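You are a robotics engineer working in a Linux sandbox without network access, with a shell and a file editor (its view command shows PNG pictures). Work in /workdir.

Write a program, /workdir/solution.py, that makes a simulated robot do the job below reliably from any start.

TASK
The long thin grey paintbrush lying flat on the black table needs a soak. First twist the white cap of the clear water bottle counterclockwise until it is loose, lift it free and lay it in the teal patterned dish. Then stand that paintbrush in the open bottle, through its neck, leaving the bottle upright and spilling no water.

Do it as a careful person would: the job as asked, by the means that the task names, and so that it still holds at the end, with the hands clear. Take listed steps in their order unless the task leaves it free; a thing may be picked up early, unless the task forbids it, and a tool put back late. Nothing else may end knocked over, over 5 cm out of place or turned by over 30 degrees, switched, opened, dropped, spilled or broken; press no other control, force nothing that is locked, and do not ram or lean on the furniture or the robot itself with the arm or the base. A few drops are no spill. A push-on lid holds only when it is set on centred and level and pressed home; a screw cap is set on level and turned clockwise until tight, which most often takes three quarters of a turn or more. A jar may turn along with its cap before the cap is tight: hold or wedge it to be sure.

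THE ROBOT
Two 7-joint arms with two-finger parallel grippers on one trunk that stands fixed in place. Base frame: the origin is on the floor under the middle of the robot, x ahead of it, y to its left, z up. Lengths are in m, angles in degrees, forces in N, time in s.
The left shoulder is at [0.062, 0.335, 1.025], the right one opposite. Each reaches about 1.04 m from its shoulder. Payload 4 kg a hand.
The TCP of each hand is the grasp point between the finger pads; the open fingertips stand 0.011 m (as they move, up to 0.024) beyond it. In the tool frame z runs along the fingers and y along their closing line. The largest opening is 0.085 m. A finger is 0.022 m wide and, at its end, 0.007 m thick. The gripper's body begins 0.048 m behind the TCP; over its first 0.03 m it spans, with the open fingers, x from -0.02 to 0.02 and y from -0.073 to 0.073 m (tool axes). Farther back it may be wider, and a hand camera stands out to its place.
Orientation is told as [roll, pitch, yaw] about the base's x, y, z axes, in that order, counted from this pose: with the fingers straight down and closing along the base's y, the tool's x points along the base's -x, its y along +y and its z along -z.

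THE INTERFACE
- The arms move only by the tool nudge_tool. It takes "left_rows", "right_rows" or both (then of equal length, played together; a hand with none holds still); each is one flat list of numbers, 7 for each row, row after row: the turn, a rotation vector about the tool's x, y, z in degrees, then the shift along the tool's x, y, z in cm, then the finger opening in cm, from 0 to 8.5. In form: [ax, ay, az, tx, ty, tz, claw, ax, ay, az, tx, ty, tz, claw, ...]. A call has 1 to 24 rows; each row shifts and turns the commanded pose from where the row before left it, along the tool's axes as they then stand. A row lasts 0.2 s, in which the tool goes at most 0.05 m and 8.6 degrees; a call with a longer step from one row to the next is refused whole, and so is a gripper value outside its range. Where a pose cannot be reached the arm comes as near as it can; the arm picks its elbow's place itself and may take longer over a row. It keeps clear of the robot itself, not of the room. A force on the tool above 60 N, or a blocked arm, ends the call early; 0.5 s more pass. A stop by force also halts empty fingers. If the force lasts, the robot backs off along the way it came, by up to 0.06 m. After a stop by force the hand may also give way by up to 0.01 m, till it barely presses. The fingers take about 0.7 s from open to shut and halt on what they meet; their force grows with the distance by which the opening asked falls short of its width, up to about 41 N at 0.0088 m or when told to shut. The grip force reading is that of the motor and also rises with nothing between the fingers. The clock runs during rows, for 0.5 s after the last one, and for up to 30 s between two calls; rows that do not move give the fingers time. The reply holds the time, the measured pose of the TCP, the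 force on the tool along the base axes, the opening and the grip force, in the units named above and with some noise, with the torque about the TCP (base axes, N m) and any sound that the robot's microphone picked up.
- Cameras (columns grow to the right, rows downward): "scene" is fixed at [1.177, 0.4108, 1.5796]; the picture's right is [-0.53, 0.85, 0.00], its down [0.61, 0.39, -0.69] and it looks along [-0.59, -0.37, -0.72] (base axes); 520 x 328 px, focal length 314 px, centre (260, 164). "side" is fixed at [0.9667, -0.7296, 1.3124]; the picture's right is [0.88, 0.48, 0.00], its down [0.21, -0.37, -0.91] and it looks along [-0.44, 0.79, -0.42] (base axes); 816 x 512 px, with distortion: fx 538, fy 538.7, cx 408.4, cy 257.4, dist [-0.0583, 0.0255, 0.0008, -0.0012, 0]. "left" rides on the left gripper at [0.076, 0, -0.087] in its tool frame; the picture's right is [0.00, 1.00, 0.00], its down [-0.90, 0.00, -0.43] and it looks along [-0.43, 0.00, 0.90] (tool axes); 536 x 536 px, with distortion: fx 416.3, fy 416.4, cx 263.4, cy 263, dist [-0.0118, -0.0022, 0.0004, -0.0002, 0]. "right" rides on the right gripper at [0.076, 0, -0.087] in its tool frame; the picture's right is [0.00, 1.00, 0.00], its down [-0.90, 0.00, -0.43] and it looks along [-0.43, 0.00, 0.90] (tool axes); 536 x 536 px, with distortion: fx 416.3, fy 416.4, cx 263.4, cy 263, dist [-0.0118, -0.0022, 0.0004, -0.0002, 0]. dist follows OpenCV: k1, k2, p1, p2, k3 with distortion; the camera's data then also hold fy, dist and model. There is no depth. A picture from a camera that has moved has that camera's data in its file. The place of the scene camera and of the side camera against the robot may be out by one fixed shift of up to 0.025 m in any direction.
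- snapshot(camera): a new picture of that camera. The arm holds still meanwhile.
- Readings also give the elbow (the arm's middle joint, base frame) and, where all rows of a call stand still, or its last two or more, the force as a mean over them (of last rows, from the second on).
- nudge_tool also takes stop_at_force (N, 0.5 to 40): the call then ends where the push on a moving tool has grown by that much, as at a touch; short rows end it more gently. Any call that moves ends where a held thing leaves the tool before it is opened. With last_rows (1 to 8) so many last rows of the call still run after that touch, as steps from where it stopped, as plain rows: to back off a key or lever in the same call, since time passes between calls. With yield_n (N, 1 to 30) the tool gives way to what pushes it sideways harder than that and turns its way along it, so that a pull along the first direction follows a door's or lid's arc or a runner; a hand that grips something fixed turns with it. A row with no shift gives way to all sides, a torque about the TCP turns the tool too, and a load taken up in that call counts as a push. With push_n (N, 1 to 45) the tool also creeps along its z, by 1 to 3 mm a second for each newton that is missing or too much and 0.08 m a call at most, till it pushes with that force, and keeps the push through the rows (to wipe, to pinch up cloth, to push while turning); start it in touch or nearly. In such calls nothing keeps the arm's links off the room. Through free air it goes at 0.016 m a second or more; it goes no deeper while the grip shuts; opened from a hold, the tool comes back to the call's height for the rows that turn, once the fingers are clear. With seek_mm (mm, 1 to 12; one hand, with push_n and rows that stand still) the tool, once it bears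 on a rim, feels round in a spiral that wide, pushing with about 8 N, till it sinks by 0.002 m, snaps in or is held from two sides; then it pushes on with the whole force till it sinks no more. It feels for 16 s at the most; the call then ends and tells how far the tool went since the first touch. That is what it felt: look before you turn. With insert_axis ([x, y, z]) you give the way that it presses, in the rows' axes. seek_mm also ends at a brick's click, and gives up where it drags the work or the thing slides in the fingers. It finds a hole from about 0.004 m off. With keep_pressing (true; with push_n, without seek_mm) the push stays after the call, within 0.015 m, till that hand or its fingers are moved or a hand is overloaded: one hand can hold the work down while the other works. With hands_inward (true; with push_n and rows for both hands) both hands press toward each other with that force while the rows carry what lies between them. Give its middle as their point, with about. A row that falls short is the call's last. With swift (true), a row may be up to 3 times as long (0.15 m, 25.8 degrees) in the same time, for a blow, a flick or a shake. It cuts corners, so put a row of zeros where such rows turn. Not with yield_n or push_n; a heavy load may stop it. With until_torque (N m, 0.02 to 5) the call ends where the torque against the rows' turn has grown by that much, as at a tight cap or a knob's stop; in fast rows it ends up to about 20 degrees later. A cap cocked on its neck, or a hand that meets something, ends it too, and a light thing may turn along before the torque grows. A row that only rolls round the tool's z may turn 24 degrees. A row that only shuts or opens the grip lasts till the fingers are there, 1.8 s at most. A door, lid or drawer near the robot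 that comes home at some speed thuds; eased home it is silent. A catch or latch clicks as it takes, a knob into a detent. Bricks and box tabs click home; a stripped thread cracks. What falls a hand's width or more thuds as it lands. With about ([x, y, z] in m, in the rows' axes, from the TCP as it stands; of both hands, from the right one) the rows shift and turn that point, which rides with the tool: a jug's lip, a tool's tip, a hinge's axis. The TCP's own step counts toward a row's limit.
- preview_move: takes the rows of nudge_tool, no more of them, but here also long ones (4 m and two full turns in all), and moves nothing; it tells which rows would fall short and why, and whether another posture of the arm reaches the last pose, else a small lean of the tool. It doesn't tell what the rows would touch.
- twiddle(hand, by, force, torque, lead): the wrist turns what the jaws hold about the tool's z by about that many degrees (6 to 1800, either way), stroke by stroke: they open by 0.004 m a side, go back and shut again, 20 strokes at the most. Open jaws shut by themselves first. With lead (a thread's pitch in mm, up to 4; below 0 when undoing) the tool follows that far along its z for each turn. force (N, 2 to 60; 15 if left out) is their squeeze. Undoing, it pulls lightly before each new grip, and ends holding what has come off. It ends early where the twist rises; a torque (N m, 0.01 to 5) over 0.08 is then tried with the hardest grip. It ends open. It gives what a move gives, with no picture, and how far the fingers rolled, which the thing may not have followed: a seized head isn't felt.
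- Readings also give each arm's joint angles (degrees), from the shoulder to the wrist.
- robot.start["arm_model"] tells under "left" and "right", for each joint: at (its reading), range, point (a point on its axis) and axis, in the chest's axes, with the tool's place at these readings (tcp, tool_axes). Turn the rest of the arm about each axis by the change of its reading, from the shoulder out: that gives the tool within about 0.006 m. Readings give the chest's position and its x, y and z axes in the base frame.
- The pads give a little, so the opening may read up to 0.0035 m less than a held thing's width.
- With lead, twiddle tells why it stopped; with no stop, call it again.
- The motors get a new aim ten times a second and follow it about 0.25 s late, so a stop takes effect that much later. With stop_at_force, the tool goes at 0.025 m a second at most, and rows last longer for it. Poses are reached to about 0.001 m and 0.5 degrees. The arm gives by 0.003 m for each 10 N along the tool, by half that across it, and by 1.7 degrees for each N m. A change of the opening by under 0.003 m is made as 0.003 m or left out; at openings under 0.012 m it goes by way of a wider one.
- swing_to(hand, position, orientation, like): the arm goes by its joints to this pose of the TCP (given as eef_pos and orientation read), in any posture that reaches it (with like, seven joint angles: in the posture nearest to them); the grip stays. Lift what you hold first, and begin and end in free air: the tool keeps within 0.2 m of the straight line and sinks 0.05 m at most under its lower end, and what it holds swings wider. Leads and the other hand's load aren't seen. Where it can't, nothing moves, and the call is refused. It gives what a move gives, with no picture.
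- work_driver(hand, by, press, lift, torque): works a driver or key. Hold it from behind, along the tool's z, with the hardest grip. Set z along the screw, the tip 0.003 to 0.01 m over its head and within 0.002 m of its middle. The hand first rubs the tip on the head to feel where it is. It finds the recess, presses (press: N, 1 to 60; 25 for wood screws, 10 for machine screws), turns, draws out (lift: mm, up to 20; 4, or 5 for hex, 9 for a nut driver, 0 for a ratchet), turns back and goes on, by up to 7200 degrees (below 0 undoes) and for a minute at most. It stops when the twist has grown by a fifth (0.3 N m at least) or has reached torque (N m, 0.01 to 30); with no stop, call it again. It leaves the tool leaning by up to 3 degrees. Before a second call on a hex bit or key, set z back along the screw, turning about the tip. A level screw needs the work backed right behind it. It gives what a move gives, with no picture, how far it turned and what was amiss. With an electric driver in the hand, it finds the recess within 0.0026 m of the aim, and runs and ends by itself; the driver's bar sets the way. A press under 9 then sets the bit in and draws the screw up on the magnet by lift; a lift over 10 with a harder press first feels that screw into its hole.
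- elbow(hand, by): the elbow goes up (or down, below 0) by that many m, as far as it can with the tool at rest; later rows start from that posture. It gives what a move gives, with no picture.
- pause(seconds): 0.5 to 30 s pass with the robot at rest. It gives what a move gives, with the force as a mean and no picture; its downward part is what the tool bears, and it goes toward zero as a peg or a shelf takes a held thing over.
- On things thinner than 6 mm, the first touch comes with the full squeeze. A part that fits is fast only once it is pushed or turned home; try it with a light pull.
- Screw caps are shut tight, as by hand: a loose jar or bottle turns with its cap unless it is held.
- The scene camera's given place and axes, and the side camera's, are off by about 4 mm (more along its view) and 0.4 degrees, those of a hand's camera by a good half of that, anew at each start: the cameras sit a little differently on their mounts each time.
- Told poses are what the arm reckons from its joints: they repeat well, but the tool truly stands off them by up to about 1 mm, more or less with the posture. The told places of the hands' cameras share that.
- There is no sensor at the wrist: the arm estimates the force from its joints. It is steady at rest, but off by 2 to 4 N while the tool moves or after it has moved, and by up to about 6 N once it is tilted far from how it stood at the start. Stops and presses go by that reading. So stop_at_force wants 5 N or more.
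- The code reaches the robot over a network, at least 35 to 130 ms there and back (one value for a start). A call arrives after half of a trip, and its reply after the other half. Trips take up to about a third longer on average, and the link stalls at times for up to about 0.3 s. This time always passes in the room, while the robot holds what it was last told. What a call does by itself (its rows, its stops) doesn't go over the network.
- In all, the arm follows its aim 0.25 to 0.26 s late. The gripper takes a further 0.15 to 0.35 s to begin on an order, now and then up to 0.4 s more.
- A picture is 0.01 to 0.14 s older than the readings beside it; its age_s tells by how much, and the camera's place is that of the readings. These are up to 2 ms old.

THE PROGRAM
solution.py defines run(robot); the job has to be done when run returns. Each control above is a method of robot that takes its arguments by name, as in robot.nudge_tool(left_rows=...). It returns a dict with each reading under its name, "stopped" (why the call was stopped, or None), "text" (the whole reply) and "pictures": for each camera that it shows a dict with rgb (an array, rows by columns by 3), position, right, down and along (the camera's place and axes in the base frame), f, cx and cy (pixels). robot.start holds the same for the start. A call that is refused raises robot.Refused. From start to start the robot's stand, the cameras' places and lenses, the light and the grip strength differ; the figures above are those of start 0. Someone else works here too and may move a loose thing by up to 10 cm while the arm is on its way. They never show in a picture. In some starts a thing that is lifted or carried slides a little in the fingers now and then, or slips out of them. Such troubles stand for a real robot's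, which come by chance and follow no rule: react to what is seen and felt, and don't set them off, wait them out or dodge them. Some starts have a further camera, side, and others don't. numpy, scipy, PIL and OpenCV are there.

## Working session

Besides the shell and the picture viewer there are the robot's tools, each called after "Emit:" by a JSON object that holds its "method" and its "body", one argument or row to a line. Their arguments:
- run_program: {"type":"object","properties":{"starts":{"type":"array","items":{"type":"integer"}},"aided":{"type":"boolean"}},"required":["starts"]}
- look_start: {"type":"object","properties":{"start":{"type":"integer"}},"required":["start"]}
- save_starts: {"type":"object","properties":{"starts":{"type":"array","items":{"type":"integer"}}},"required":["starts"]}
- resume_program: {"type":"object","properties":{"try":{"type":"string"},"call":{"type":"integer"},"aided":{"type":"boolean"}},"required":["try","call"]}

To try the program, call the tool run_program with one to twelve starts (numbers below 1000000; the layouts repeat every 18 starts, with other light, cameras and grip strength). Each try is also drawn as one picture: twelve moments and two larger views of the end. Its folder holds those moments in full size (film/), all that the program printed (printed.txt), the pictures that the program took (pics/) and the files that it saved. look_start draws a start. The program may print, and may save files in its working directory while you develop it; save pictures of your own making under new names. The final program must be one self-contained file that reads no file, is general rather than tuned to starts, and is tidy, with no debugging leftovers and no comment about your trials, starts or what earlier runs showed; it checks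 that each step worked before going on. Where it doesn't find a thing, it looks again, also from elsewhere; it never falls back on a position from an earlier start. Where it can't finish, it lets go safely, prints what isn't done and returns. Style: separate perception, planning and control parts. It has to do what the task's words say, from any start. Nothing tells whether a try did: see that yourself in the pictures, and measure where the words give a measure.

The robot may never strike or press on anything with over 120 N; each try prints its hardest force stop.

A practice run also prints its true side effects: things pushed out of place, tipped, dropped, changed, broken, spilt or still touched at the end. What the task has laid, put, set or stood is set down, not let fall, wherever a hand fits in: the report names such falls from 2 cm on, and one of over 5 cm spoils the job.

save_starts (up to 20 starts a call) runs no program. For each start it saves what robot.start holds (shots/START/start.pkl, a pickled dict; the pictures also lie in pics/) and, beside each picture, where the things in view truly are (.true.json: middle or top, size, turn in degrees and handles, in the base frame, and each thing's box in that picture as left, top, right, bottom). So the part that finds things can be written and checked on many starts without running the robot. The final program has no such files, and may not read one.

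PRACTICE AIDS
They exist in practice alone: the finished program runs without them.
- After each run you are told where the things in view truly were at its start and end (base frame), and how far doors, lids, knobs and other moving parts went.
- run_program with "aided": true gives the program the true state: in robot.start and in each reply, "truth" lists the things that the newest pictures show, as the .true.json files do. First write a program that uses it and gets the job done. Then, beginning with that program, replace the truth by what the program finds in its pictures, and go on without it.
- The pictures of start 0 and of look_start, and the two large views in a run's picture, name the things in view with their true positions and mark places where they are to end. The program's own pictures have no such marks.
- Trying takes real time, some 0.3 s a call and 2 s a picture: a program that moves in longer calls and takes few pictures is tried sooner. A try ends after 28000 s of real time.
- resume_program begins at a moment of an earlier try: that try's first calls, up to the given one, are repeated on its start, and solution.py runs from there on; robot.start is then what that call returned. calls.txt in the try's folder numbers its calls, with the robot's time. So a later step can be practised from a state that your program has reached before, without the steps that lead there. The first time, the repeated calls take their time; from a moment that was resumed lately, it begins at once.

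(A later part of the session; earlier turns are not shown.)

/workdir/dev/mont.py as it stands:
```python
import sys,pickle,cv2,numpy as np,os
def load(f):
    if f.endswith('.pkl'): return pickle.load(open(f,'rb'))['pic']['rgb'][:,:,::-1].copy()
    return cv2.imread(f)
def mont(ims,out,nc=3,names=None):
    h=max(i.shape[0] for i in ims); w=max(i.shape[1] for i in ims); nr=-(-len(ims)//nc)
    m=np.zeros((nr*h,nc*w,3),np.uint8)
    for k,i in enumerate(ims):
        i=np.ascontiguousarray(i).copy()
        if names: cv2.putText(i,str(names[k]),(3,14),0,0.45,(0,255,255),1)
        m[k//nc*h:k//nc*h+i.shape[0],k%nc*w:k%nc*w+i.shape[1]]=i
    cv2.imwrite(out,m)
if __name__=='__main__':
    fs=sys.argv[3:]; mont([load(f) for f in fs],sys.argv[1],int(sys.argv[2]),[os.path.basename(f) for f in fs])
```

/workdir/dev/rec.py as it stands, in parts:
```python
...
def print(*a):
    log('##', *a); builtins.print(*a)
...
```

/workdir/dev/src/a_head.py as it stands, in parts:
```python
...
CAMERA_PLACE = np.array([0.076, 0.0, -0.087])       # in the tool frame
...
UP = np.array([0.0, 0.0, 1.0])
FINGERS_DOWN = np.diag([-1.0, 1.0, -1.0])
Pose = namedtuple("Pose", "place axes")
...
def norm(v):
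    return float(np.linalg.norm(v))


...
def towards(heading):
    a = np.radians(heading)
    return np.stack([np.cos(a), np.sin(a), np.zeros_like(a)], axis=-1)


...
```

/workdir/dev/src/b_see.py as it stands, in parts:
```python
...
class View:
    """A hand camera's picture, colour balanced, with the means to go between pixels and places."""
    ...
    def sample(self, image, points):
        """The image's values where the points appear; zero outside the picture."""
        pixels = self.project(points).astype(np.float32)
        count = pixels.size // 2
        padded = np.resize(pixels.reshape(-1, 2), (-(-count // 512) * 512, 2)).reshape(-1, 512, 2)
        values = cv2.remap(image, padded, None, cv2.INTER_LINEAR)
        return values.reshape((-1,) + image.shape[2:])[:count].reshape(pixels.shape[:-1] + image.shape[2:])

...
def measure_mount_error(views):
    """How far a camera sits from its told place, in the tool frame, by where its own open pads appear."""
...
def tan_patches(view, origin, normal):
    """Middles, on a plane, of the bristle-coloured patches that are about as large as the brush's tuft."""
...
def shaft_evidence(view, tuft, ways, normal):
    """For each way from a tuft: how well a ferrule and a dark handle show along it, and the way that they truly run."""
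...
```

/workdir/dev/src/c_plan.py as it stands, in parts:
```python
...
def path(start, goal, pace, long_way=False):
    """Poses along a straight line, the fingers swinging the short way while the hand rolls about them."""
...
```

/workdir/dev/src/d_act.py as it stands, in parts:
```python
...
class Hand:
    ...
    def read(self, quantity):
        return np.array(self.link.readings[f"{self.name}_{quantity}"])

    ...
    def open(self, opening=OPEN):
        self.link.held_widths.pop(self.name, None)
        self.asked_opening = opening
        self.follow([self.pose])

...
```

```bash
        raised = tip_kept_over(hold, self.table + BOTTLE_HEIGHT + 0.02)
        hand.go(raised(hand.pose), SLOW)
        hand.go(goal, STEADY, adjust=raised)
        hand.move(goal, STEADY)

    def put_brush_back(self, hand, grasp):
        self.carry_brush(hand, grasp.hold, backed(grasp.pose, self.table + TRAVEL_HEIGHT))
        hand.move(backed(grasp.pose, grasp.pose.place[2] + 0.03), STEADY)
        hand.feel_down(grasp.pose, 0.01)
        hand.open(BRUSH_OPENING)

    def sight_brush(self, hand, hold):
        """Have the other camera find the neck and the hanging tuft. Gives the bottle's foot and the true hold."""
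        watcher, views, sights = self.other(hand), [], []
        ring = self.foot + RING_HEIGHT * UP
        for pose in side_views(watcher.arm, ring):
            views.append(self.look_from(watcher, pose))
            seen = find_ring(views[-1], ring, 0.12)
            if seen is not None:
                sights.append((views[-1].eye, seen))
            grip, tuft = held_brush(hand.pose, hold)
            tuft = tuft_in_space(views, grip, tuft)
            if tuft is not None and len(sights) > 1:
                eyes, rings = (np.array(column) for column in zip(*sights[-2:]))
                ring, miss = meeting_point(eyes, unit(rings - eyes))
                sure = miss < 0.002 and abs(ring[2] - rings[-1, 2]) < 0.008
                return (ring if sure else rings[-1]) - RING_HEIGHT * UP, \
                    Hold(hold.point, unit(tuft - grip) @ hand.pose.axes, norm(tuft - grip) + TUFT)
        raise Trouble("the brush's tip and the neck cannot both be made out")

    def aim_brush(self, hand, grasp):
        """Hang the brush straight over the neck. Gives the true hold."""
        hold = grasp.hold
        for _ in range(4):
            tip = self.foot + (BOTTLE_HEIGHT + 0.025) * UP
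            self.carry_brush(hand, hold, hanging_pose(hold, grasp.heading, tip))
            self.foot, hold = self.sight_brush(hand, hold)
            if norm(level(held_brush(hand.pose, hold)[1] - self.foot)) < 0.008:
                return hold
        raise Trouble("the brush does not stay over the neck")

    def insert_brush(self, hand, grasp):
        """Lower the tip into the neck, see that it has gone in, lower the brush to the bottom and let go."""
        watcher = self.other(hand)
        for _ in range(3):
            hold = self.aim_brush(hand, grasp)
            mouth = self.foot + BOTTLE_HEIGHT * UP
            hand.move(hanging_pose(hold, grasp.heading, mouth + 0.012 * UP), SLOW)
            hand.feel_down(hanging_pose(hold, grasp.heading, mouth - 0.025 * UP), 0.003)
            if tuft_in_neck(watcher.look(), *held_brush(hand.pose, hold), self.foot + RING_HEIGHT * UP):
                if hand.feel_down(standing_pose(hold, grasp.heading, self.foot), 0.005, SLOW) < 0.015:
                    hand.open(0.04)
                    hand.rise(0.06, SLOW)
                    return
            grasp = grasp._replace(hold=hold)
        raise Trouble("the brush does not go in")

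    def brush_is_in_bottle(self):
        ring = self.foot + RING_HEIGHT * UP
        for pose in side_views(self.right.arm, ring)[1:3]:
            view = self.look_from(self.right, pose)
            seen = find_ring(view, ring, 0.012)
            if seen is not None and handle_in_neck(view, seen):
                return True
        return False

    def stand_brush_in_bottle(self):
        if self.brush_offered and self.brush_is_in_bottle():
            return
        if self.locate_bottle():
            raise Trouble("the cap is still on the bottle")
        hand, grasp = self.pick_up_brush()
        self.brush_offered = True
        self.insert_brush(hand, grasp)
        self.let_go()
        if not self.brush_is_in_bottle():
            raise Trouble("the brush cannot be seen in the bottle")


def run(robot):
    job = Job(robot)
    steps = [(job.lay_cap_in_dish, "take the cap off and lay it in the dish"),
             (job.stand_brush_in_bottle, "stand the brush in the bottle")]
    for hand in (job.left, job.right):
        job.try_to(hand.get_ready)
    for number, (step, _) in enumerate(steps):
        for _ in range(ATTEMPTS):
            done = job.try_to(step)
            job.let_go()
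            if done:
                break
        else:
            print("Not done: " + "; ".join(words for _, words in steps[number:]) + ".")
            return
    print("Done: the cap lies in the dish and the brush stands in the bottle.")
E
python3 - <<'E'
p='/workdir/dev/src/'
s=open(p+'e_job.py').read()
s=s.replace("        self.cap_turned = False\n","        self.cap_turned = self.brush_offered = False\n")
s=s.replace('''            raise Trouble("the cap is not in the dish")
        self.let_go()
''','''            raise Trouble("the cap is not in the dish")
''')
open(p+'e_job.py','w').write(s)
s=open(p+'d_act.py').read()
s=s.replace("def feel_down(self, goal, expected):","def feel_down(self, goal, expected, pace=CREEP):").replace("self.follow(path(start, goal, CREEP), stop_at_force","self.follow(path(start, goal, pace), stop_at_force")
open(p+'d_act.py','w').write(s)
s=open(p+'a_head.py').read()
s=s.replace('''def inside_dish''','''def held_brush(pose, hold):
    """Where a held brush's gripped point and tuft are."""
    grip = pose.place + pose.axes @ hold.point
    return grip, grip + pose.axes @ hold.hang * (hold.length - TUFT)


def inside_dish''')
open(p+'a_head.py','w').write(s)
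s=open(p+'b_see.py').read()
s+='''def tuft_in_neck(view, grip, expected, ring):
    """Whether the tuft shows where it should, and there it is within the ring."""
    places = [view.on_plane(ray, expected) for _, ray in hanging_tufts(view, grip, expected)]
    return any(norm(level(place - ring)) < 0.011 for place in places)


'''
open(p+'b_see.py','w').write(s)
E
cat > build.sh <<'E'
#!/bin/bash
# build.sh [harness files...]  -> /workdir/solution.py
cd /workdir/dev; cat src/a_head.py src/b_see.py src/c_plan.py src/d_act.py src/e_job.py "$@" > ../solution.py
E
chmod +x build.sh
cat > rec.py <<'E'


# ---- development recorder
import pickle, builtins, traceback
np.set_printoptions(precision=4, suppress=True, linewidth=220)
def log(*a):
    with open('log.txt', 'a') as f: builtins.print(*a, file=f)
def print(*a):
    log('##', *a); builtins.print(*a)
_call, _look, _init, _run = Link.call, Hand.look, Job.__init__, run
STATE = {'n': 0, 'k': 0}
def where():
    return '>'.join(f.name for f in traceback.extract_stack()[:-2] if hasattr(Job, f.name) and f.name not in ('try_to', 'lay_cap_in_dish', 'stand_brush_in_bottle'))
def call(self, control, **k):
    STATE['n'] += 1
    try: return _call(self, control, **k)
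    finally:
        r = self.readings
        if control != 'snapshot':
            h = 'left' if 'left_rows' in k or k.get('hand') == 'left' else 'right'
            log(STATE['n'], '%.0f' % r['clock'], where(), control[:5], h[0], len(k.get(h + '_rows', [])) // 7, r[h + '_eef_pos'], r[h + '_opening'], 'F', r[h + '_force'], 'T', r[h + '_wrist_torque'], 'q', np.round(r[h + '_joint angles']).astype(int), 'Lz', r['left_eef_pos'][2], (r['stopped'] or '')[:90])
Link.call = call
def look(self):
    v = _look(self); STATE['k'] += 1; r = self.link.readings
    pickle.dump(dict(pic=r['pictures'][self.name], state={k: x for k, x in r.items() if k not in ('pictures', 'arm_model')}, err=self.mount_error, laden=self.laden), open('d_%03d.pkl' % STATE['k'], 'wb'))
    log('   pic', STATE['k'], self.name, where()); return v
Hand.look = look
def short(x):
    if isinstance(x, np.ndarray): return str(x.round(4)).replace('\n', '')
    if isinstance(x, (tuple, list)): return '(' + ' '.join(short(y) for y in x) + ')'
    if isinstance(x, Arm): return x.name
    return '%.4f' % x if isinstance(x, float) else str(x)
def traced(f):
    def g(*a, **k):
        o = f(*a, **k); o = list(o) if hasattr(o, '__next__') else o
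        log('      ', f.__name__, short(o)); return o
    return g
for _n in 'measure_mount_error spot_caps cap_near find_ring find_dish dish_unmoved loose_caps find_brush brush_in_space handle_overrun tuft_in_space tuft_in_neck handle_in_neck brush_grasp cap_grasp'.split():
    globals()[_n] = traced(globals()[_n])
E
./build.sh rec.py; cd ..; python3 -c "import solution"; python3 -m pyflakes solution.py 2>&1 | head
```

```text
python3.13: No module named pyflakes
```

Emit:
{"method": "run_program", "body": {
  "starts": [0]
}}

```text
start 0: the program ran to its end; ended at 275 s after 148 calls; force stops 0; side effects: none; picture: runs/007_start0/film.png
truly, at the start (base frame, m): water bottle middle [0.77, -0.09, 0.832], turned -90.0 degrees; grey paintbrush middle [0.74, 0.37, 0.746], turned 0.0 degrees
truly, at the end (base frame, m): water bottle middle [0.771, -0.09, 0.832], turned -89.0 degrees; grey paintbrush middle [0.771, -0.089, 0.844], turned 117.0 degrees
truly, parts that move: phone cover turns from 0 (shut) to 175 (open) degrees: -0 at the start, -0 to -0 on the way, -0 at the end
Done: the cap lies in the dish and the brush stands in the bottle.
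```

```bash
cd /workdir; cut -c1-200 runs/007_start0/log.txt | sed -e 's/ T \[[^]]*\]//' | grep -v "^   pic" | awk 'NR<22 || NR>62' | cut -c1-190
```

```text
2 8  swing l 0 [0.5117, 0.3551, 1.1554] 0.0853 F [0.0, -0.4, 2.1] q [ 7 -2 12 96 -2 56  5] Lz 1.1554 
       measure_mount_error [-0.0003 -0.0014  0.0029]
5 16  swing r 0 [0.5117, -0.3544, 1.1547] 0.0853 F [0.2, 0.5, -0.2] q [-5 -2  0 96 -3 56  6] Lz 1.1554 
       measure_mount_error [-0.0025  0.0003  0.0022]
7 19 locate_bottle>search>look_from>travel nudge r 6 [0.6605, -0.2026, 1.1553] 0.0853 F [-1.4, 1.4, 0.4] q [ 7 20 -7 69  3 60 -1] Lz 1.1552 
       spot_caps ([ 0.8273 -0.0191  1.0245] [ 0.7709 -0.0859  0.941 ])
9 21 locate_bottle>cap_from_above>look_from>travel nudge r 5 [0.773, -0.04, 1.1691] 0.0853 F [-0.1, 0.5, -0.6] q [20 43 -8 31  6 70 -2] Lz 1.1551 
       cap_near None
11 23 locate_bottle>cap_from_above>look_from>travel nudge r 3 [0.7362, -0.0979, 1.0882] 0.0853 F [0.0, -0.2, -1.0] q [16 38 -8 52  6 63 -2] Lz 1.1551 
       cap_near [ 0.7686 -0.0896  0.9516]
13 24 locate_bottle>cap_from_above>look_from>travel nudge r 2 [0.7361, -0.1007, 1.0198] 0.0853 F [-0.8, -0.3, 0.1] q [15 38 -7 64  6 50 -3] Lz 1.1552 
       cap_near [ 0.7686 -0.0896  0.9518]
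15 26 locate_dish>search>look_from>travel nudge r 5 [0.6604, -0.201, 1.1542] 0.0853 F [-0.7, -0.3, 1.2] q [ 7 21 -7 69  2 61 -1] Lz 1.1552 
       find_dish ([ 0.7524 -0.3144  0.7438] [ 0.9703 -0.2419  0.    ])
17 29 cap_from_above>look_from>travel nudge r 5 [0.737, -0.1018, 1.0203] 0.0853 F [-0.2, 0.6, -0.3] q [15 39 -7 63  6 50 -3] Lz 1.1552 
       cap_near [ 0.7688 -0.0897  0.9518]
19 34 hold_bottle>travel nudge l 11 [0.6392, 0.0051, 0.9866] 0.0853 F [2.3, 0.0, 2.2] q [  42   50   26  124 -169   84  159] Lz 0.9866 
20 36 hold_bottle nudge l 3 [0.6397, 0.0046, 0.874] 0.0853 F [1.7, -0.4, 1.9] q [  40   68   22  119 -175   96  161] Lz 0.874 
       cap_near [ 0.7689 -0.0897  0.9516]
22 38 hold_bottle nudge l 5 [0.7041, -0.0433, 0.8213] 0.0853 F [1.0, 0.0, 2.8] q [  35   74   14  101 -175   83  166] Lz 0.8213 
       cap_near [ 0.7689 -0.0897  0.9514]
65 120 set_cap_down nudge r 1 [0.6217, -0.3414, 0.987] 0.0853 F [-0.5, 0.3, -0.3] q [-27  22 -28 103   5  26  12] Lz 0.8189 
66 121 cap_is_in_dish>look_from>travel nudge r 2 [0.671, -0.3167, 0.9906] 0.0853 F [-1.2, -0.6, 1.1] q [ -8  27 -14  90  12  37  -9] Lz 0.8188 
       find_dish ([ 0.7526 -0.3135  0.7438] [ 0.9703 -0.2419  0.    ])
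       loose_caps (([ 0.7529 -0.311   0.7638] -179.9925))
68 122 let_go nudge r 1 [0.6709, -0.3168, 0.9911] 0.0853 F [-0.9, -0.6, 1.0] q [ -8  27 -14  90  12  37  -9] Lz 0.8188 
69 124 let_go>rest>travel nudge r 6 [0.5117, -0.3559, 1.1549] 0.0853 F [-1.1, 0.7, 0.5] q [-22  -2 -16  96  -4  56   8] Lz 0.8188 
70 126 let_go nudge l 1 [0.7682, -0.0889, 0.8187] 0.0853 F [2.5, 0.2, 0.9] q [  35   76   13   84 -175   69  166] Lz 0.8187 
71 127 let_go>withdraw nudge l 5 [0.6877, -0.0304, 0.8233] 0.0853 F [1.2, -1.0, 0.1] q [  35   73   13  105 -174   87  167] Lz 0.8233 
72 129 let_go>withdraw nudge l 5 [0.6874, -0.0297, 0.9862] 0.0853 F [0.9, -1.0, 0.1] q [  39   51   20  113 -169   73  162] Lz 0.9862 
73 130 let_go nudge l 1 [0.6874, -0.0297, 0.9864] 0.0853 F [1.2, -1.2, -0.1] q [  39   51   20  113 -169   73  162] Lz 0.9864 
74 135 let_go>rest>travel nudge l 12 [0.512, 0.3537, 1.1549] 0.0853 F [-0.1, 0.5, 0.0] q [29 -4 32 97  0 56  3] Lz 1.1549 
75 137 locate_bottle>search>look_from>travel nudge r 6 [0.6605, -0.1999, 1.1556] 0.0853 F [-1.4, 1.3, 0.5] q [ -2  22 -22  68  12  61  -7] Lz 1.155 
       find_ring [ 0.7701 -0.0887  0.9088]
77 139 locate_bottle>ring_from_above>look_from>travel nudge r 5 [0.7375, -0.1006, 1.0071] 0.0853 F [-0.1, -0.6, 1.1] q [  8  41 -21  64  19  50 -11] Lz 1.1551 
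       find_ring [ 0.7697 -0.0902  0.9088]
79 142 pick_up_brush>locate_brush>search>rest>travel nudge r 10 [0.5119, -0.3566, 1.1543] 0.0853 F [-1.1, 0.2, 1.0] q [-22  -2 -16  96  -4  56   8] Lz 1.155 
80 145 pick_up_brush>locate_brush>search>look_from>travel nudge l 6 [0.6592, 0.2019, 1.1549] 0.0853 F [1.0, 0.4, -0.9] q [ 25  20  21  70 -11  61   8] Lz 1.1549 
       find_brush ([0.8297 0.3715 0.7443] [-0.9997 -0.0262  0.    ])
82 149 pick_up_brush>locate_brush>measure_brush>look_from>travel nudge l 7 [0.6403, 0.4182, 0.992] 0.0853 F [-0.1, -0.3, -0.2] q [  5  24  22  95 -23  37  26] Lz 0.992 
84 150 pick_up_brush>locate_brush>measure_brush>look_from>travel nudge l 3 [0.6413, 0.3096, 0.9914] 0.0853 F [-0.3, -0.2, 0.7] q [ 22  23  27  96 -15  35   7] Lz 0.9914 
       find_brush ([0.8307 0.3699 0.7443] [-1.      0.0022  0.    ])
       find_brush ([0.8307 0.3706 0.7443] [-1.      0.0041  0.    ])
       brush_in_space ([0.8295 0.3702 0.7468] [-1.      0.0031  0.006 ])
       brush_grasp (left ([0.6527 0.3708 0.7628] [[ 1.     -0.0031  0.    ] [-0.0031 -1.      0.    ] [ 0.      0.     -1.    ]]) ([0.     0.     0.0185] [1. 0. 0.] 0.1880) -54.9974)
86 153 pick_up_brush>travel nudge l 5 [0.6526, 0.371, 0.9867] 0.0853 F [1.0, -0.8, 1.3] q [  6  43  24  57 -16  83  14] Lz 0.9867 
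87 155 pick_up_brush nudge l 1 [0.6528, 0.3705, 0.9868] 0.0235 F [1.1, -1.0, 1.3] q [  6  43  24  57 -16  83  14] Lz 0.9868 
88 158 pick_up_brush nudge l 10 [0.6517, 0.3714, 0.7971] 0.0235 F [0.4, -0.9, 1.2] q [  7  53  22  72 -20  58  18] Lz 0.7971 
       handle_overrun None
90 160 pick_up_brush>withdraw nudge l 10 [0.6525, 0.3714, 0.9873] 0.0235 F [0.7, -0.4, 0.3] q [  7  43  25  56 -16  84  14] Lz 0.9873 
91 162 pick_up_brush nudge l 1 [0.6526, 0.3714, 0.9872] 0.0853 F [0.6, -0.5, 0.5] q [  7  43  25  56 -16  84  14] Lz 0.9872 
92 164 pick_up_brush>locate_brush>search>look_from>travel nudge l 6 [0.6613, 0.2003, 1.1557] 0.0853 F [0.4, 0.4, 0.0] q [ 25  21  21  69 -12  62   8] Lz 1.1557 
       find_brush ([0.8718 0.4251 0.7443] [-0.9963 -0.0858  0.    ])
94 168 pick_up_brush>locate_brush>measure_brush>look_from>travel nudge l 8 [0.6791, 0.4594, 0.9922] 0.0853 F [0.1, -0.3, -0.5] q [  1  29  23  86 -25  40  26] Lz 0.9922 
96 170 pick_up_brush>locate_brush>measure_brush>look_from>travel nudge l 3 [0.6877, 0.3524, 0.9913] 0.0853 F [0.5, -0.4, 0.7] q [ 18  30  29  88 -20  39  10] Lz 0.9913 
       find_brush None
       find_brush None
98 173 pick_up_brush>locate_brush>search>rest>travel nudge l 7 [0.5125, 0.3545, 1.154] 0.0853 F [0.9, 0.6, 0.7] q [26 -3 29 97  0 56  3] Lz 1.154 
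99 176 pick_up_brush>locate_brush>search>look_from>travel nudge r 6 [0.6596, -0.2005, 1.1555] 0.0853 F [-0.6, -0.2, 0.5] q [ -4  22 -25  69  12  61  -8] Lz 1.154 
       find_brush None
101 179 pick_up_brush>locate_brush>search>rest>travel nudge r 6 [0.5133, -0.3541, 1.1554] 0.0853 F [-0.6, 0.3, 1.0] q [-23  -1 -18  95  -3  56   6] Lz 1.1541 
102 182 pick_up_brush>locate_brush>search>look_from>travel nudge l 10 [0.6582, -0.0, 1.1544] 0.0853 F [1.8, -0.5, 1.1] q [ 37  31  17  53 -11  67   6] Lz 1.1544 
       find_brush ([ 0.9762 -0.1745  0.7443] [ 0.703  -0.7112  0.    ])
104 185 pick_up_brush>locate_brush>measure_brush>look_from>travel nudge l 7 [0.7962, -0.159, 0.9906] 0.0853 F [1.4, 0.4, -0.8] q [ 40  54  14  53 -15  22   5] Lz 0.9906 
106 187 pick_up_brush>locate_brush>measure_brush>look_from>travel nudge l 3 [0.8758, -0.0818, 0.9902] 0.0853 F [0.5, 0.2, 1.2] q [ 27  59   5  41 -16  29  15] Lz 0.9902 
       find_brush None
       find_brush None
108 192 pick_up_brush>locate_brush>search>rest>travel nudge l 15 [0.5121, 0.3546, 1.1519] 0.0853 F [-1.3, 0.2, 1.4] q [19 -3 23 97 -1 55  4] Lz 1.1519 
109 195 pick_up_brush>locate_brush>search>look_from>travel nudge r 10 [0.6595, -0.0018, 1.1572] 0.0853 F [-1.3, 0.7, -1.1] q [ 15  34 -30  51  21  69 -10] Lz 1.152 
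       find_brush ([0.8709 0.4273 0.7443] [-0.9977 -0.068   0.    ])
111 199 pick_up_brush>locate_brush>measure_brush>look_from>travel nudge r 10 [0.6524, 0.3448, 0.9884] 0.0853 F [-0.3, 0.1, 0.1] q [ 44  63 -25  31  32  45 -14] Lz 1.152 
113 202 pick_up_brush>locate_brush>measure_brush>look_from>travel nudge r 3 [0.6589, 0.2358, 0.988] 0.0853 F [0.2, 0.9, 0.1] q [ 30  51 -28  60  33  31 -16] Lz 1.152 
       find_brush ([0.872  0.4242 0.7443] [-0.9971 -0.0758  0.    ])
       find_brush ([0.872  0.4249 0.7443] [-0.9973 -0.0735  0.    ])
       brush_in_space ([0.8706 0.4237 0.7466] [-0.997  -0.0773  0.0077])
       brush_grasp (left ([0.6945 0.4113 0.7628] [[ 0.9972  0.0746  0.    ] [ 0.0746 -0.9972  0.    ] [ 0.      0.     -1.    ]]) ([0.     0.     0.0185] [ 1. -0.  0.] 0.1880) -54.9974)
115 207 pick_up_brush>rest>travel nudge r 16 [0.5115, -0.3553, 1.1543] 0.0853 F [-1.3, 0.3, -0.4] q [-22  -2 -16  96  -5  56   8] Lz 1.152 
116 210 pick_up_brush>travel nudge l 7 [0.6945, 0.4118, 0.9887] 0.0853 F [1.2, -1.1, 0.8] q [  1  51  26  39 -20  92  11] Lz 0.9887 
117 212 pick_up_brush nudge l 1 [0.6943, 0.4116, 0.9878] 0.0245 F [0.7, -0.6, 1.5] q [  1  51  26  39 -20  92  11] Lz 0.9878 
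118 215 pick_up_brush nudge l 10 [0.6946, 0.4114, 0.7985] 0.0245 F [-0.1, 0.2, 1.5] q [  3  59  24  59 -23  66  16] Lz 0.7985 
       handle_overrun 0.0040
120 216 pick_up_brush>grip_brush nudge l 3 [0.6903, 0.411, 0.7775] 0.0245 F [0.5, -0.1, 1.8] q [  3  60  24  60 -23  64  16] Lz 0.7775 
121 218 pick_up_brush>grip_brush nudge l 7 [0.6903, 0.411, 0.7637] 0.0245 F [0.6, -0.3, 1.9] q [  2  61  24  61 -24  62  17] Lz 0.7637 stopped in row 7 (left hand): the force on t
122 219 pick_up_brush>grip_brush nudge l 1 [0.6905, 0.4111, 0.7647] 0.0245 F [1.2, 0.8, 1.2] q [  2  61  24  61 -24  62  17] Lz 0.7647 
123 220 pick_up_brush>grip_brush nudge l 1 [0.6905, 0.411, 0.7647] 0.0088 F [1.2, 0.6, 1.2] q [  2  61  24  61 -24  62  17] Lz 0.7647 
124 222 pick_up_brush>grip_brush nudge l 4 [0.6908, 0.4109, 0.7948] 0.0088 F [1.0, 0.7, 0.2] q [  2  59  24  60 -23  65  16] Lz 0.7948 
125 224 pick_up_brush>grip_brush>withdraw nudge l 10 [0.6899, 0.4113, 0.9861] 0.0088 F [2.0, -1.2, 0.4] q [  0  50  24  41 -19  91  11] Lz 0.9861 
126 225 insert_brush>aim_brush>carry_brush nudge l 1 [0.6901, 0.4112, 0.9864] 0.0088 F [1.9, -1.4, 0.9] q [  0  50  24  41 -19  91  11] Lz 0.9864 
127 231 insert_brush>aim_brush>carry_brush nudge l 24 [0.7441, 0.0359, 1.1058] 0.0088 F [1.8, 0.5, 1.8] q [ 10  36   7  84 -93  48 -41] Lz 1.1058 
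128 233 insert_brush>aim_brush>carry_brush nudge l 7 [0.7603, -0.0754, 1.1356] 0.0088 F [1.9, 0.4, 1.1] q [  14   44   -4   83 -126   50  -38] Lz 1.1356 
129 233 insert_brush>aim_brush>carry_brush nudge l 1 [0.7587, -0.0745, 1.1361] 0.0088 F [2.6, -1.2, 0.6] q [  14   44   -4   83 -127   50  -37] Lz 1.1361 
130 238 insert_brush>aim_brush>sight_brush>look_from>travel nudge r 9 [0.6743, -0.135, 0.9854] 0.0853 F [-0.5, 0.5, 0.4] q [-29  65 -65 125  -2 -62  57] Lz 1.1366 
       find_ring [ 0.7704 -0.0896  0.9088]
       tuft_in_space None
132 241 insert_brush>aim_brush>sight_brush>look_from>travel nudge r 8 [0.7416, -0.1908, 0.9847] 0.0853 F [1.6, 0.1, -0.5] q [-40  91 -92  65  16  51  80] Lz 1.1368 
       find_ring [ 0.7701 -0.0894  0.9088]
       tuft_in_space [ 0.7681 -0.0884  0.9526]
134 242 insert_brush nudge l 1 [0.7597, -0.0746, 1.1297] 0.0088 F [2.4, -0.9, 1.8] q [  14   45   -4   84 -128   52  -36] Lz 1.1297 
135 245 insert_brush nudge l 13 [0.7596, -0.0744, 1.0936] 0.0088 F [2.4, 0.2, 2.8] q [  14   48   -4   85 -130   54  -32] Lz 1.0936 
       tuft_in_neck True
137 252 insert_brush nudge l 16 [0.7595, -0.0738, 0.9372] 0.0088 F [1.5, -0.4, 2.4] q [  14   65   -3   84 -135   65  -19] Lz 0.9372 
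138 254 insert_brush nudge l 1 [0.7594, -0.0737, 0.9371] 0.0405 F [1.5, -0.3, 2.5] q [  14   65   -3   84 -135   65  -19] Lz 0.9371 
139 256 insert_brush nudge l 7 [0.7591, -0.0744, 0.9968] 0.0405 F [3.3, -0.7, 1.8] q [  14   58   -3   86 -134   62  -23] Lz 0.9968 
140 257 let_go nudge r 1 [0.7416, -0.1908, 0.9846] 0.0853 F [1.5, 0.0, -0.5] q [-41  91 -92  65  16  51  80] Lz 0.9968 
141 260 let_go>rest>travel nudge r 13 [0.5114, -0.3538, 1.1551] 0.0853 F [-0.6, 0.5, 0.1] q [-84  -4 -73  95 -10  56  13] Lz 0.9967 
142 262 let_go nudge l 1 [0.7592, -0.0745, 0.9969] 0.0853 F [2.9, -0.6, 1.9] q [  14   58   -3   86 -134   62  -23] Lz 0.9969 
143 267 let_go>rest>travel nudge l 24 [0.5103, 0.3548, 1.1563] 0.0853 F [1.1, -1.1, -0.5] q [24 -4 27 97  0 56  4] Lz 1.1563 
144 270 brush_is_in_bottle>look_from>travel nudge r 13 [0.7405, -0.19, 0.9843] 0.0853 F [2.4, 0.2, -1.4] q [-41  91 -92  65  15  51  80] Lz 1.1567 
       find_ring [ 0.7699 -0.09    0.9092]
       handle_in_neck True
146 271 let_go nudge r 1 [0.74, -0.1902, 0.984] 0.0853 F [2.6, 0.5, -1.8] q [-41  91 -91  65  15  51  80] Lz 1.1568 
147 274 let_go>rest>travel nudge r 13 [0.5124, -0.3554, 1.1548] 0.0853 F [-0.6, 1.5, 0.4] q [-82  -2 -73  94  -7  57  11] Lz 1.1567 
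148 275 let_go nudge l 1 [0.5111, 0.3543, 1.1568] 0.0853 F [1.0, -0.6, 0.0] q [24 -3 27 97  0 56  3] Lz 1.1568 
## Done: the cap lies in the dish and the brush stands in the bottle.
```

View /workdir/runs/007_start0/film.png

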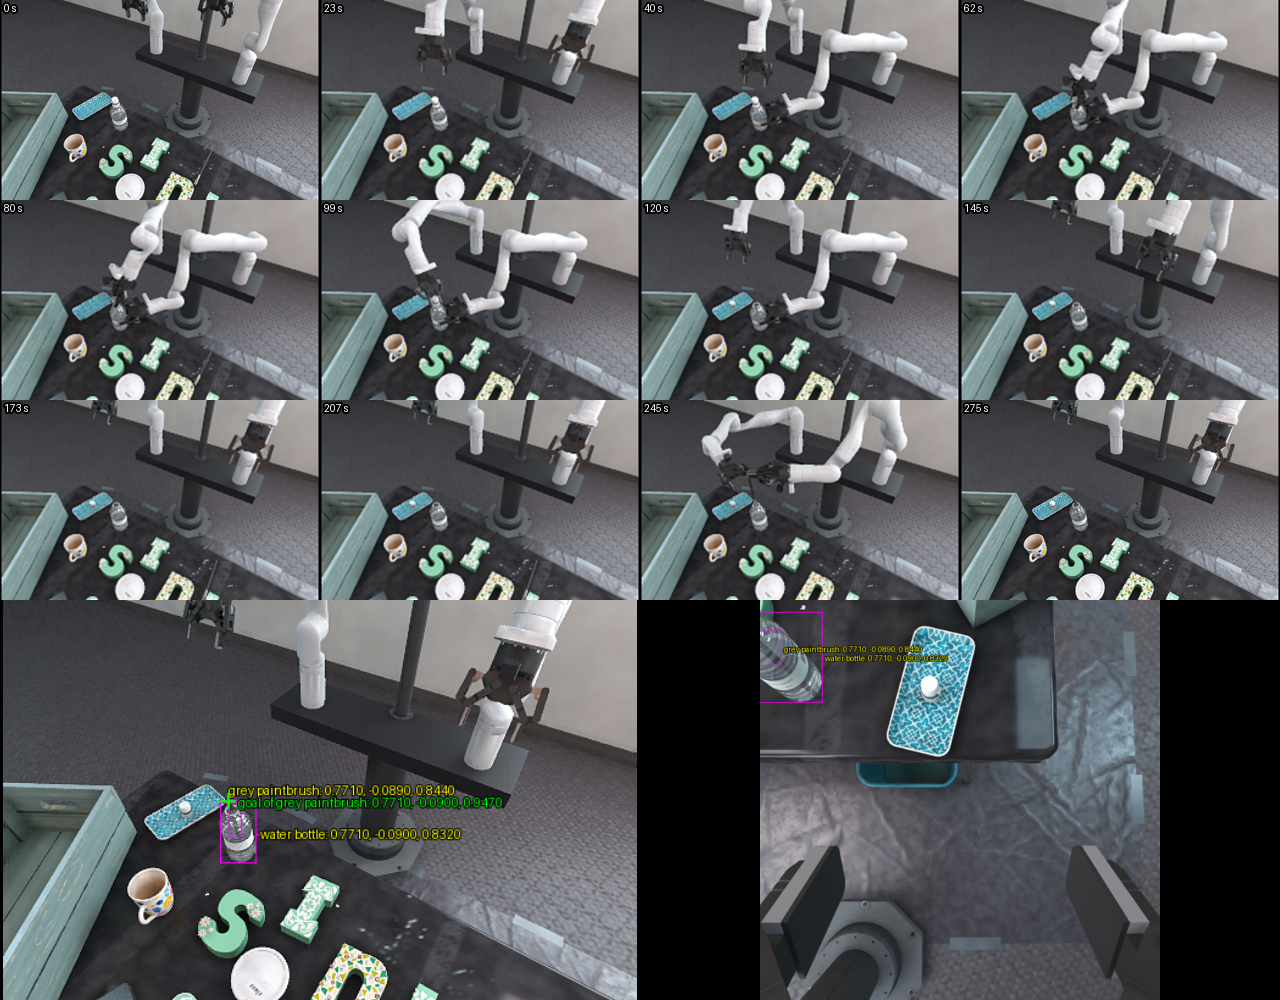

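```bash
cd /workdir; grep "pic" runs/007_start0/log.txt | grep -n "^   pic" | awk '{print $3,$4,$5}' | sed -n '20,36p' | cut -c1-70 | tr '\n' ';'; python3 dev/mont.py /tmp/m.png 3 runs/007_start0/d_02{5,6,7}.pkl runs/007_start0/d_0{28,29,30}.pkl
```

```text
20 left pick_up_brush>locate_brush>search>look_from;21 left pick_up_brush>locate_brush>measure_brush>look_from;22 left pick_up_brush>locate_brush>measure_brush>look_from;23 left pick_up_brush;24 left pick_up_brush>locate_brush>search>look_from;25 left pick_up_brush>locate_brush>measure_brush>look_from;26 left pick_up_brush>locate_brush>measure_brush>look_from;27 right pick_up_brush>locate_brush>search>look_from;28 left pick_up_brush>locate_brush>search>look_from;29 left pick_up_brush>locate_brush>measure_brush>look_from;30 left pick_up_brush>locate_brush>measure_brush>look_from;31 right pick_up_brush>locate_brush>search>look_from;32 right pick_up_brush>locate_brush>measure_brush>look_from;33 right pick_up_brush>locate_brush>measure_brush>look_from;34 left pick_up_brush;35 right insert_brush>aim_brush>sight_brush>look_from;36 right insert_brush>aim_brush>sight_brush>look_from;
```

View /tmp/m.png

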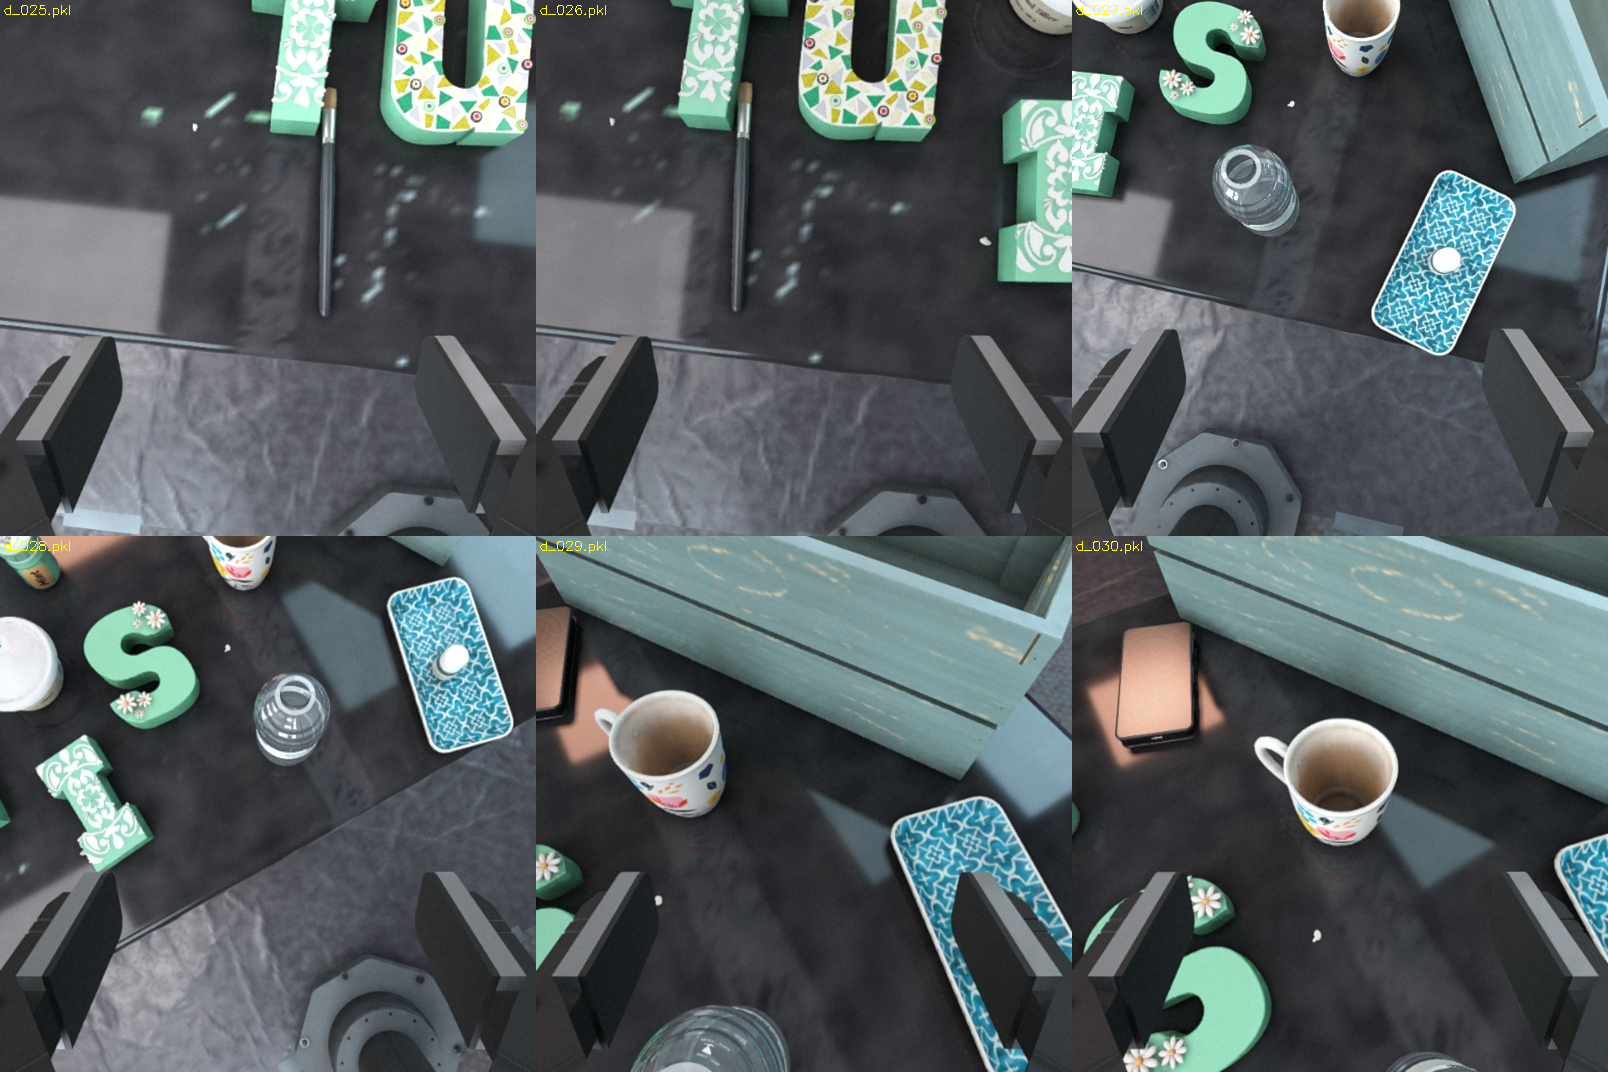

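```bash
cd /workdir/dev; cat > t0.py <<'E'
import pickle,glob,os,time,json
exec(''.join(open(f'/workdir/dev/src/{n}.py').read() for n in('a_head','b_see','c_plan')))
np.set_printoptions(precision=4,suppress=True,linewidth=200)
def pose_of(st,h): return Pose(np.array(st[h+'_eef_pos']),Rotation.from_euler('xyz',st[h+'_orientation'],degrees=True).as_matrix()@FINGERS_DOWN)
def V(run,name,err=None,laden=False):
    if isinstance(name,int): name='%03d'%name
    d=pickle.load(open(glob.glob(f'/workdir/runs/{run}/d_{name}*.pkl')[0],'rb')); st=d['state']
    h=min(('left','right'),key=lambda h:norm(np.array(st[h+'_eef_pos'])+pose_of(st,h).axes@CAMERA_PLACE-d['pic']['position']))
    v=View(d['pic'],pose_of(st,h),st[h+'_opening'],d.get('err',np.zeros(3)) if err is None else err[h],d.get('laden',laden)); v.truth={t['name']:t for t in st.get('truth',[])}; v.st=st; v.hand=h
    return v
def calib(run):
    f=f'/tmp/cal_{run}.pkl'
    if not os.path.exists(f): pickle.dump({'left':measure_mount_error([V(run,'01'),V(run,'19')]),'right':measure_mount_error([V(run,'02'),V(run,'03')])},open(f,'wb'))
    return pickle.load(open(f,'rb'))
E
cat > t5.py <<'E'
from t0 import *
def tuftcol(v,p):
    c=v.sample(v.rgb,np.array([p]))[0]; r,g,b=c; return '%s d%.2f h%.2f w%.0f handle %s'%(c.round(),(r-b)/(r+1),(g-b)/(r-b),np.percentile(v.pale,99.8),v.sample(v.rgb,np.array(p)-np.outer([0.025,0.06,0.1,0.14],[0.997,0.075,0]) if p[1]>0.4 else np.array(p)-np.outer([0.025,0.06,0.1,0.14],[1,0,0])).mean(1).round())
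for n in(21,24,25,26,32):
    v=V('007_start0',n); p=[0.872,0.4245,0.7455] if n>23 else [0.8307,0.37,0.7455]
    print(n,tuftcol(v,p),[(t.round(3)[:2],shaft_evidence(v,t,towards(np.arange(0,360,1.)),UP)[0].max().round(2)) for t in tan_patches(v,0.7455*UP,UP) if norm(t-p)<0.02])
for i in range(8):
    v=V(f'006_start{i}','19',calib(f'006_start{i}')); t=v.truth['grey paintbrush']; print(tuftcol(v,list(np.array(t['centre'])+0.09*towards(t['yaw']))))
E
python3 t5.py
```

```text
21 [211. 183. 131.] d0.38 h0.65 w254 handle [198.  97. 115. 124.] [(array([0.83, 0.37]), np.float64(0.92))]
24 [123. 105.  74.] d0.40 h0.63 w239 handle [167.  76.  84.  97.] [(array([0.871, 0.425]), np.float64(0.81))]
25 [127. 108.  76.] d0.40 h0.62 w254 handle [177. 105. 129. 130.] [(array([0.872, 0.423]), np.float64(0.94))]
26 [114.  97.  68.] d0.40 h0.65 w237 handle [159.  78. 102. 115.] [(array([0.872, 0.424]), np.float64(0.96))]
32 [123. 105.  73.] d0.41 h0.65 w239 handle [129.  78.  92. 107.] [(array([0.871, 0.424]), np.float64(0.97))]
[197. 169. 121.] d0.38 h0.64 w252 handle [182.  85. 103. 109.]
[246. 234. 170.] d0.31 h0.84 w255 handle [244. 115. 140. 142.]
[214. 184. 133.] d0.38 h0.64 w245 handle [181.  94. 104. 101.]
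[226. 201. 146.] d0.35 h0.68 w216 handle [199. 102.  78.  35.]
[198. 172. 123.] d0.37 h0.65 w255 handle [174.  87.  95.  89.]
[215. 188. 136.] d0.36 h0.66 w254 handle [182.  96. 105.  95.]
[170. 148. 107.] d0.37 h0.65 w235 handle [193.  52.  33.  34.]
[200. 176. 127.] d0.37 h0.66 w254 handle [201.  96. 104.  91.]
```

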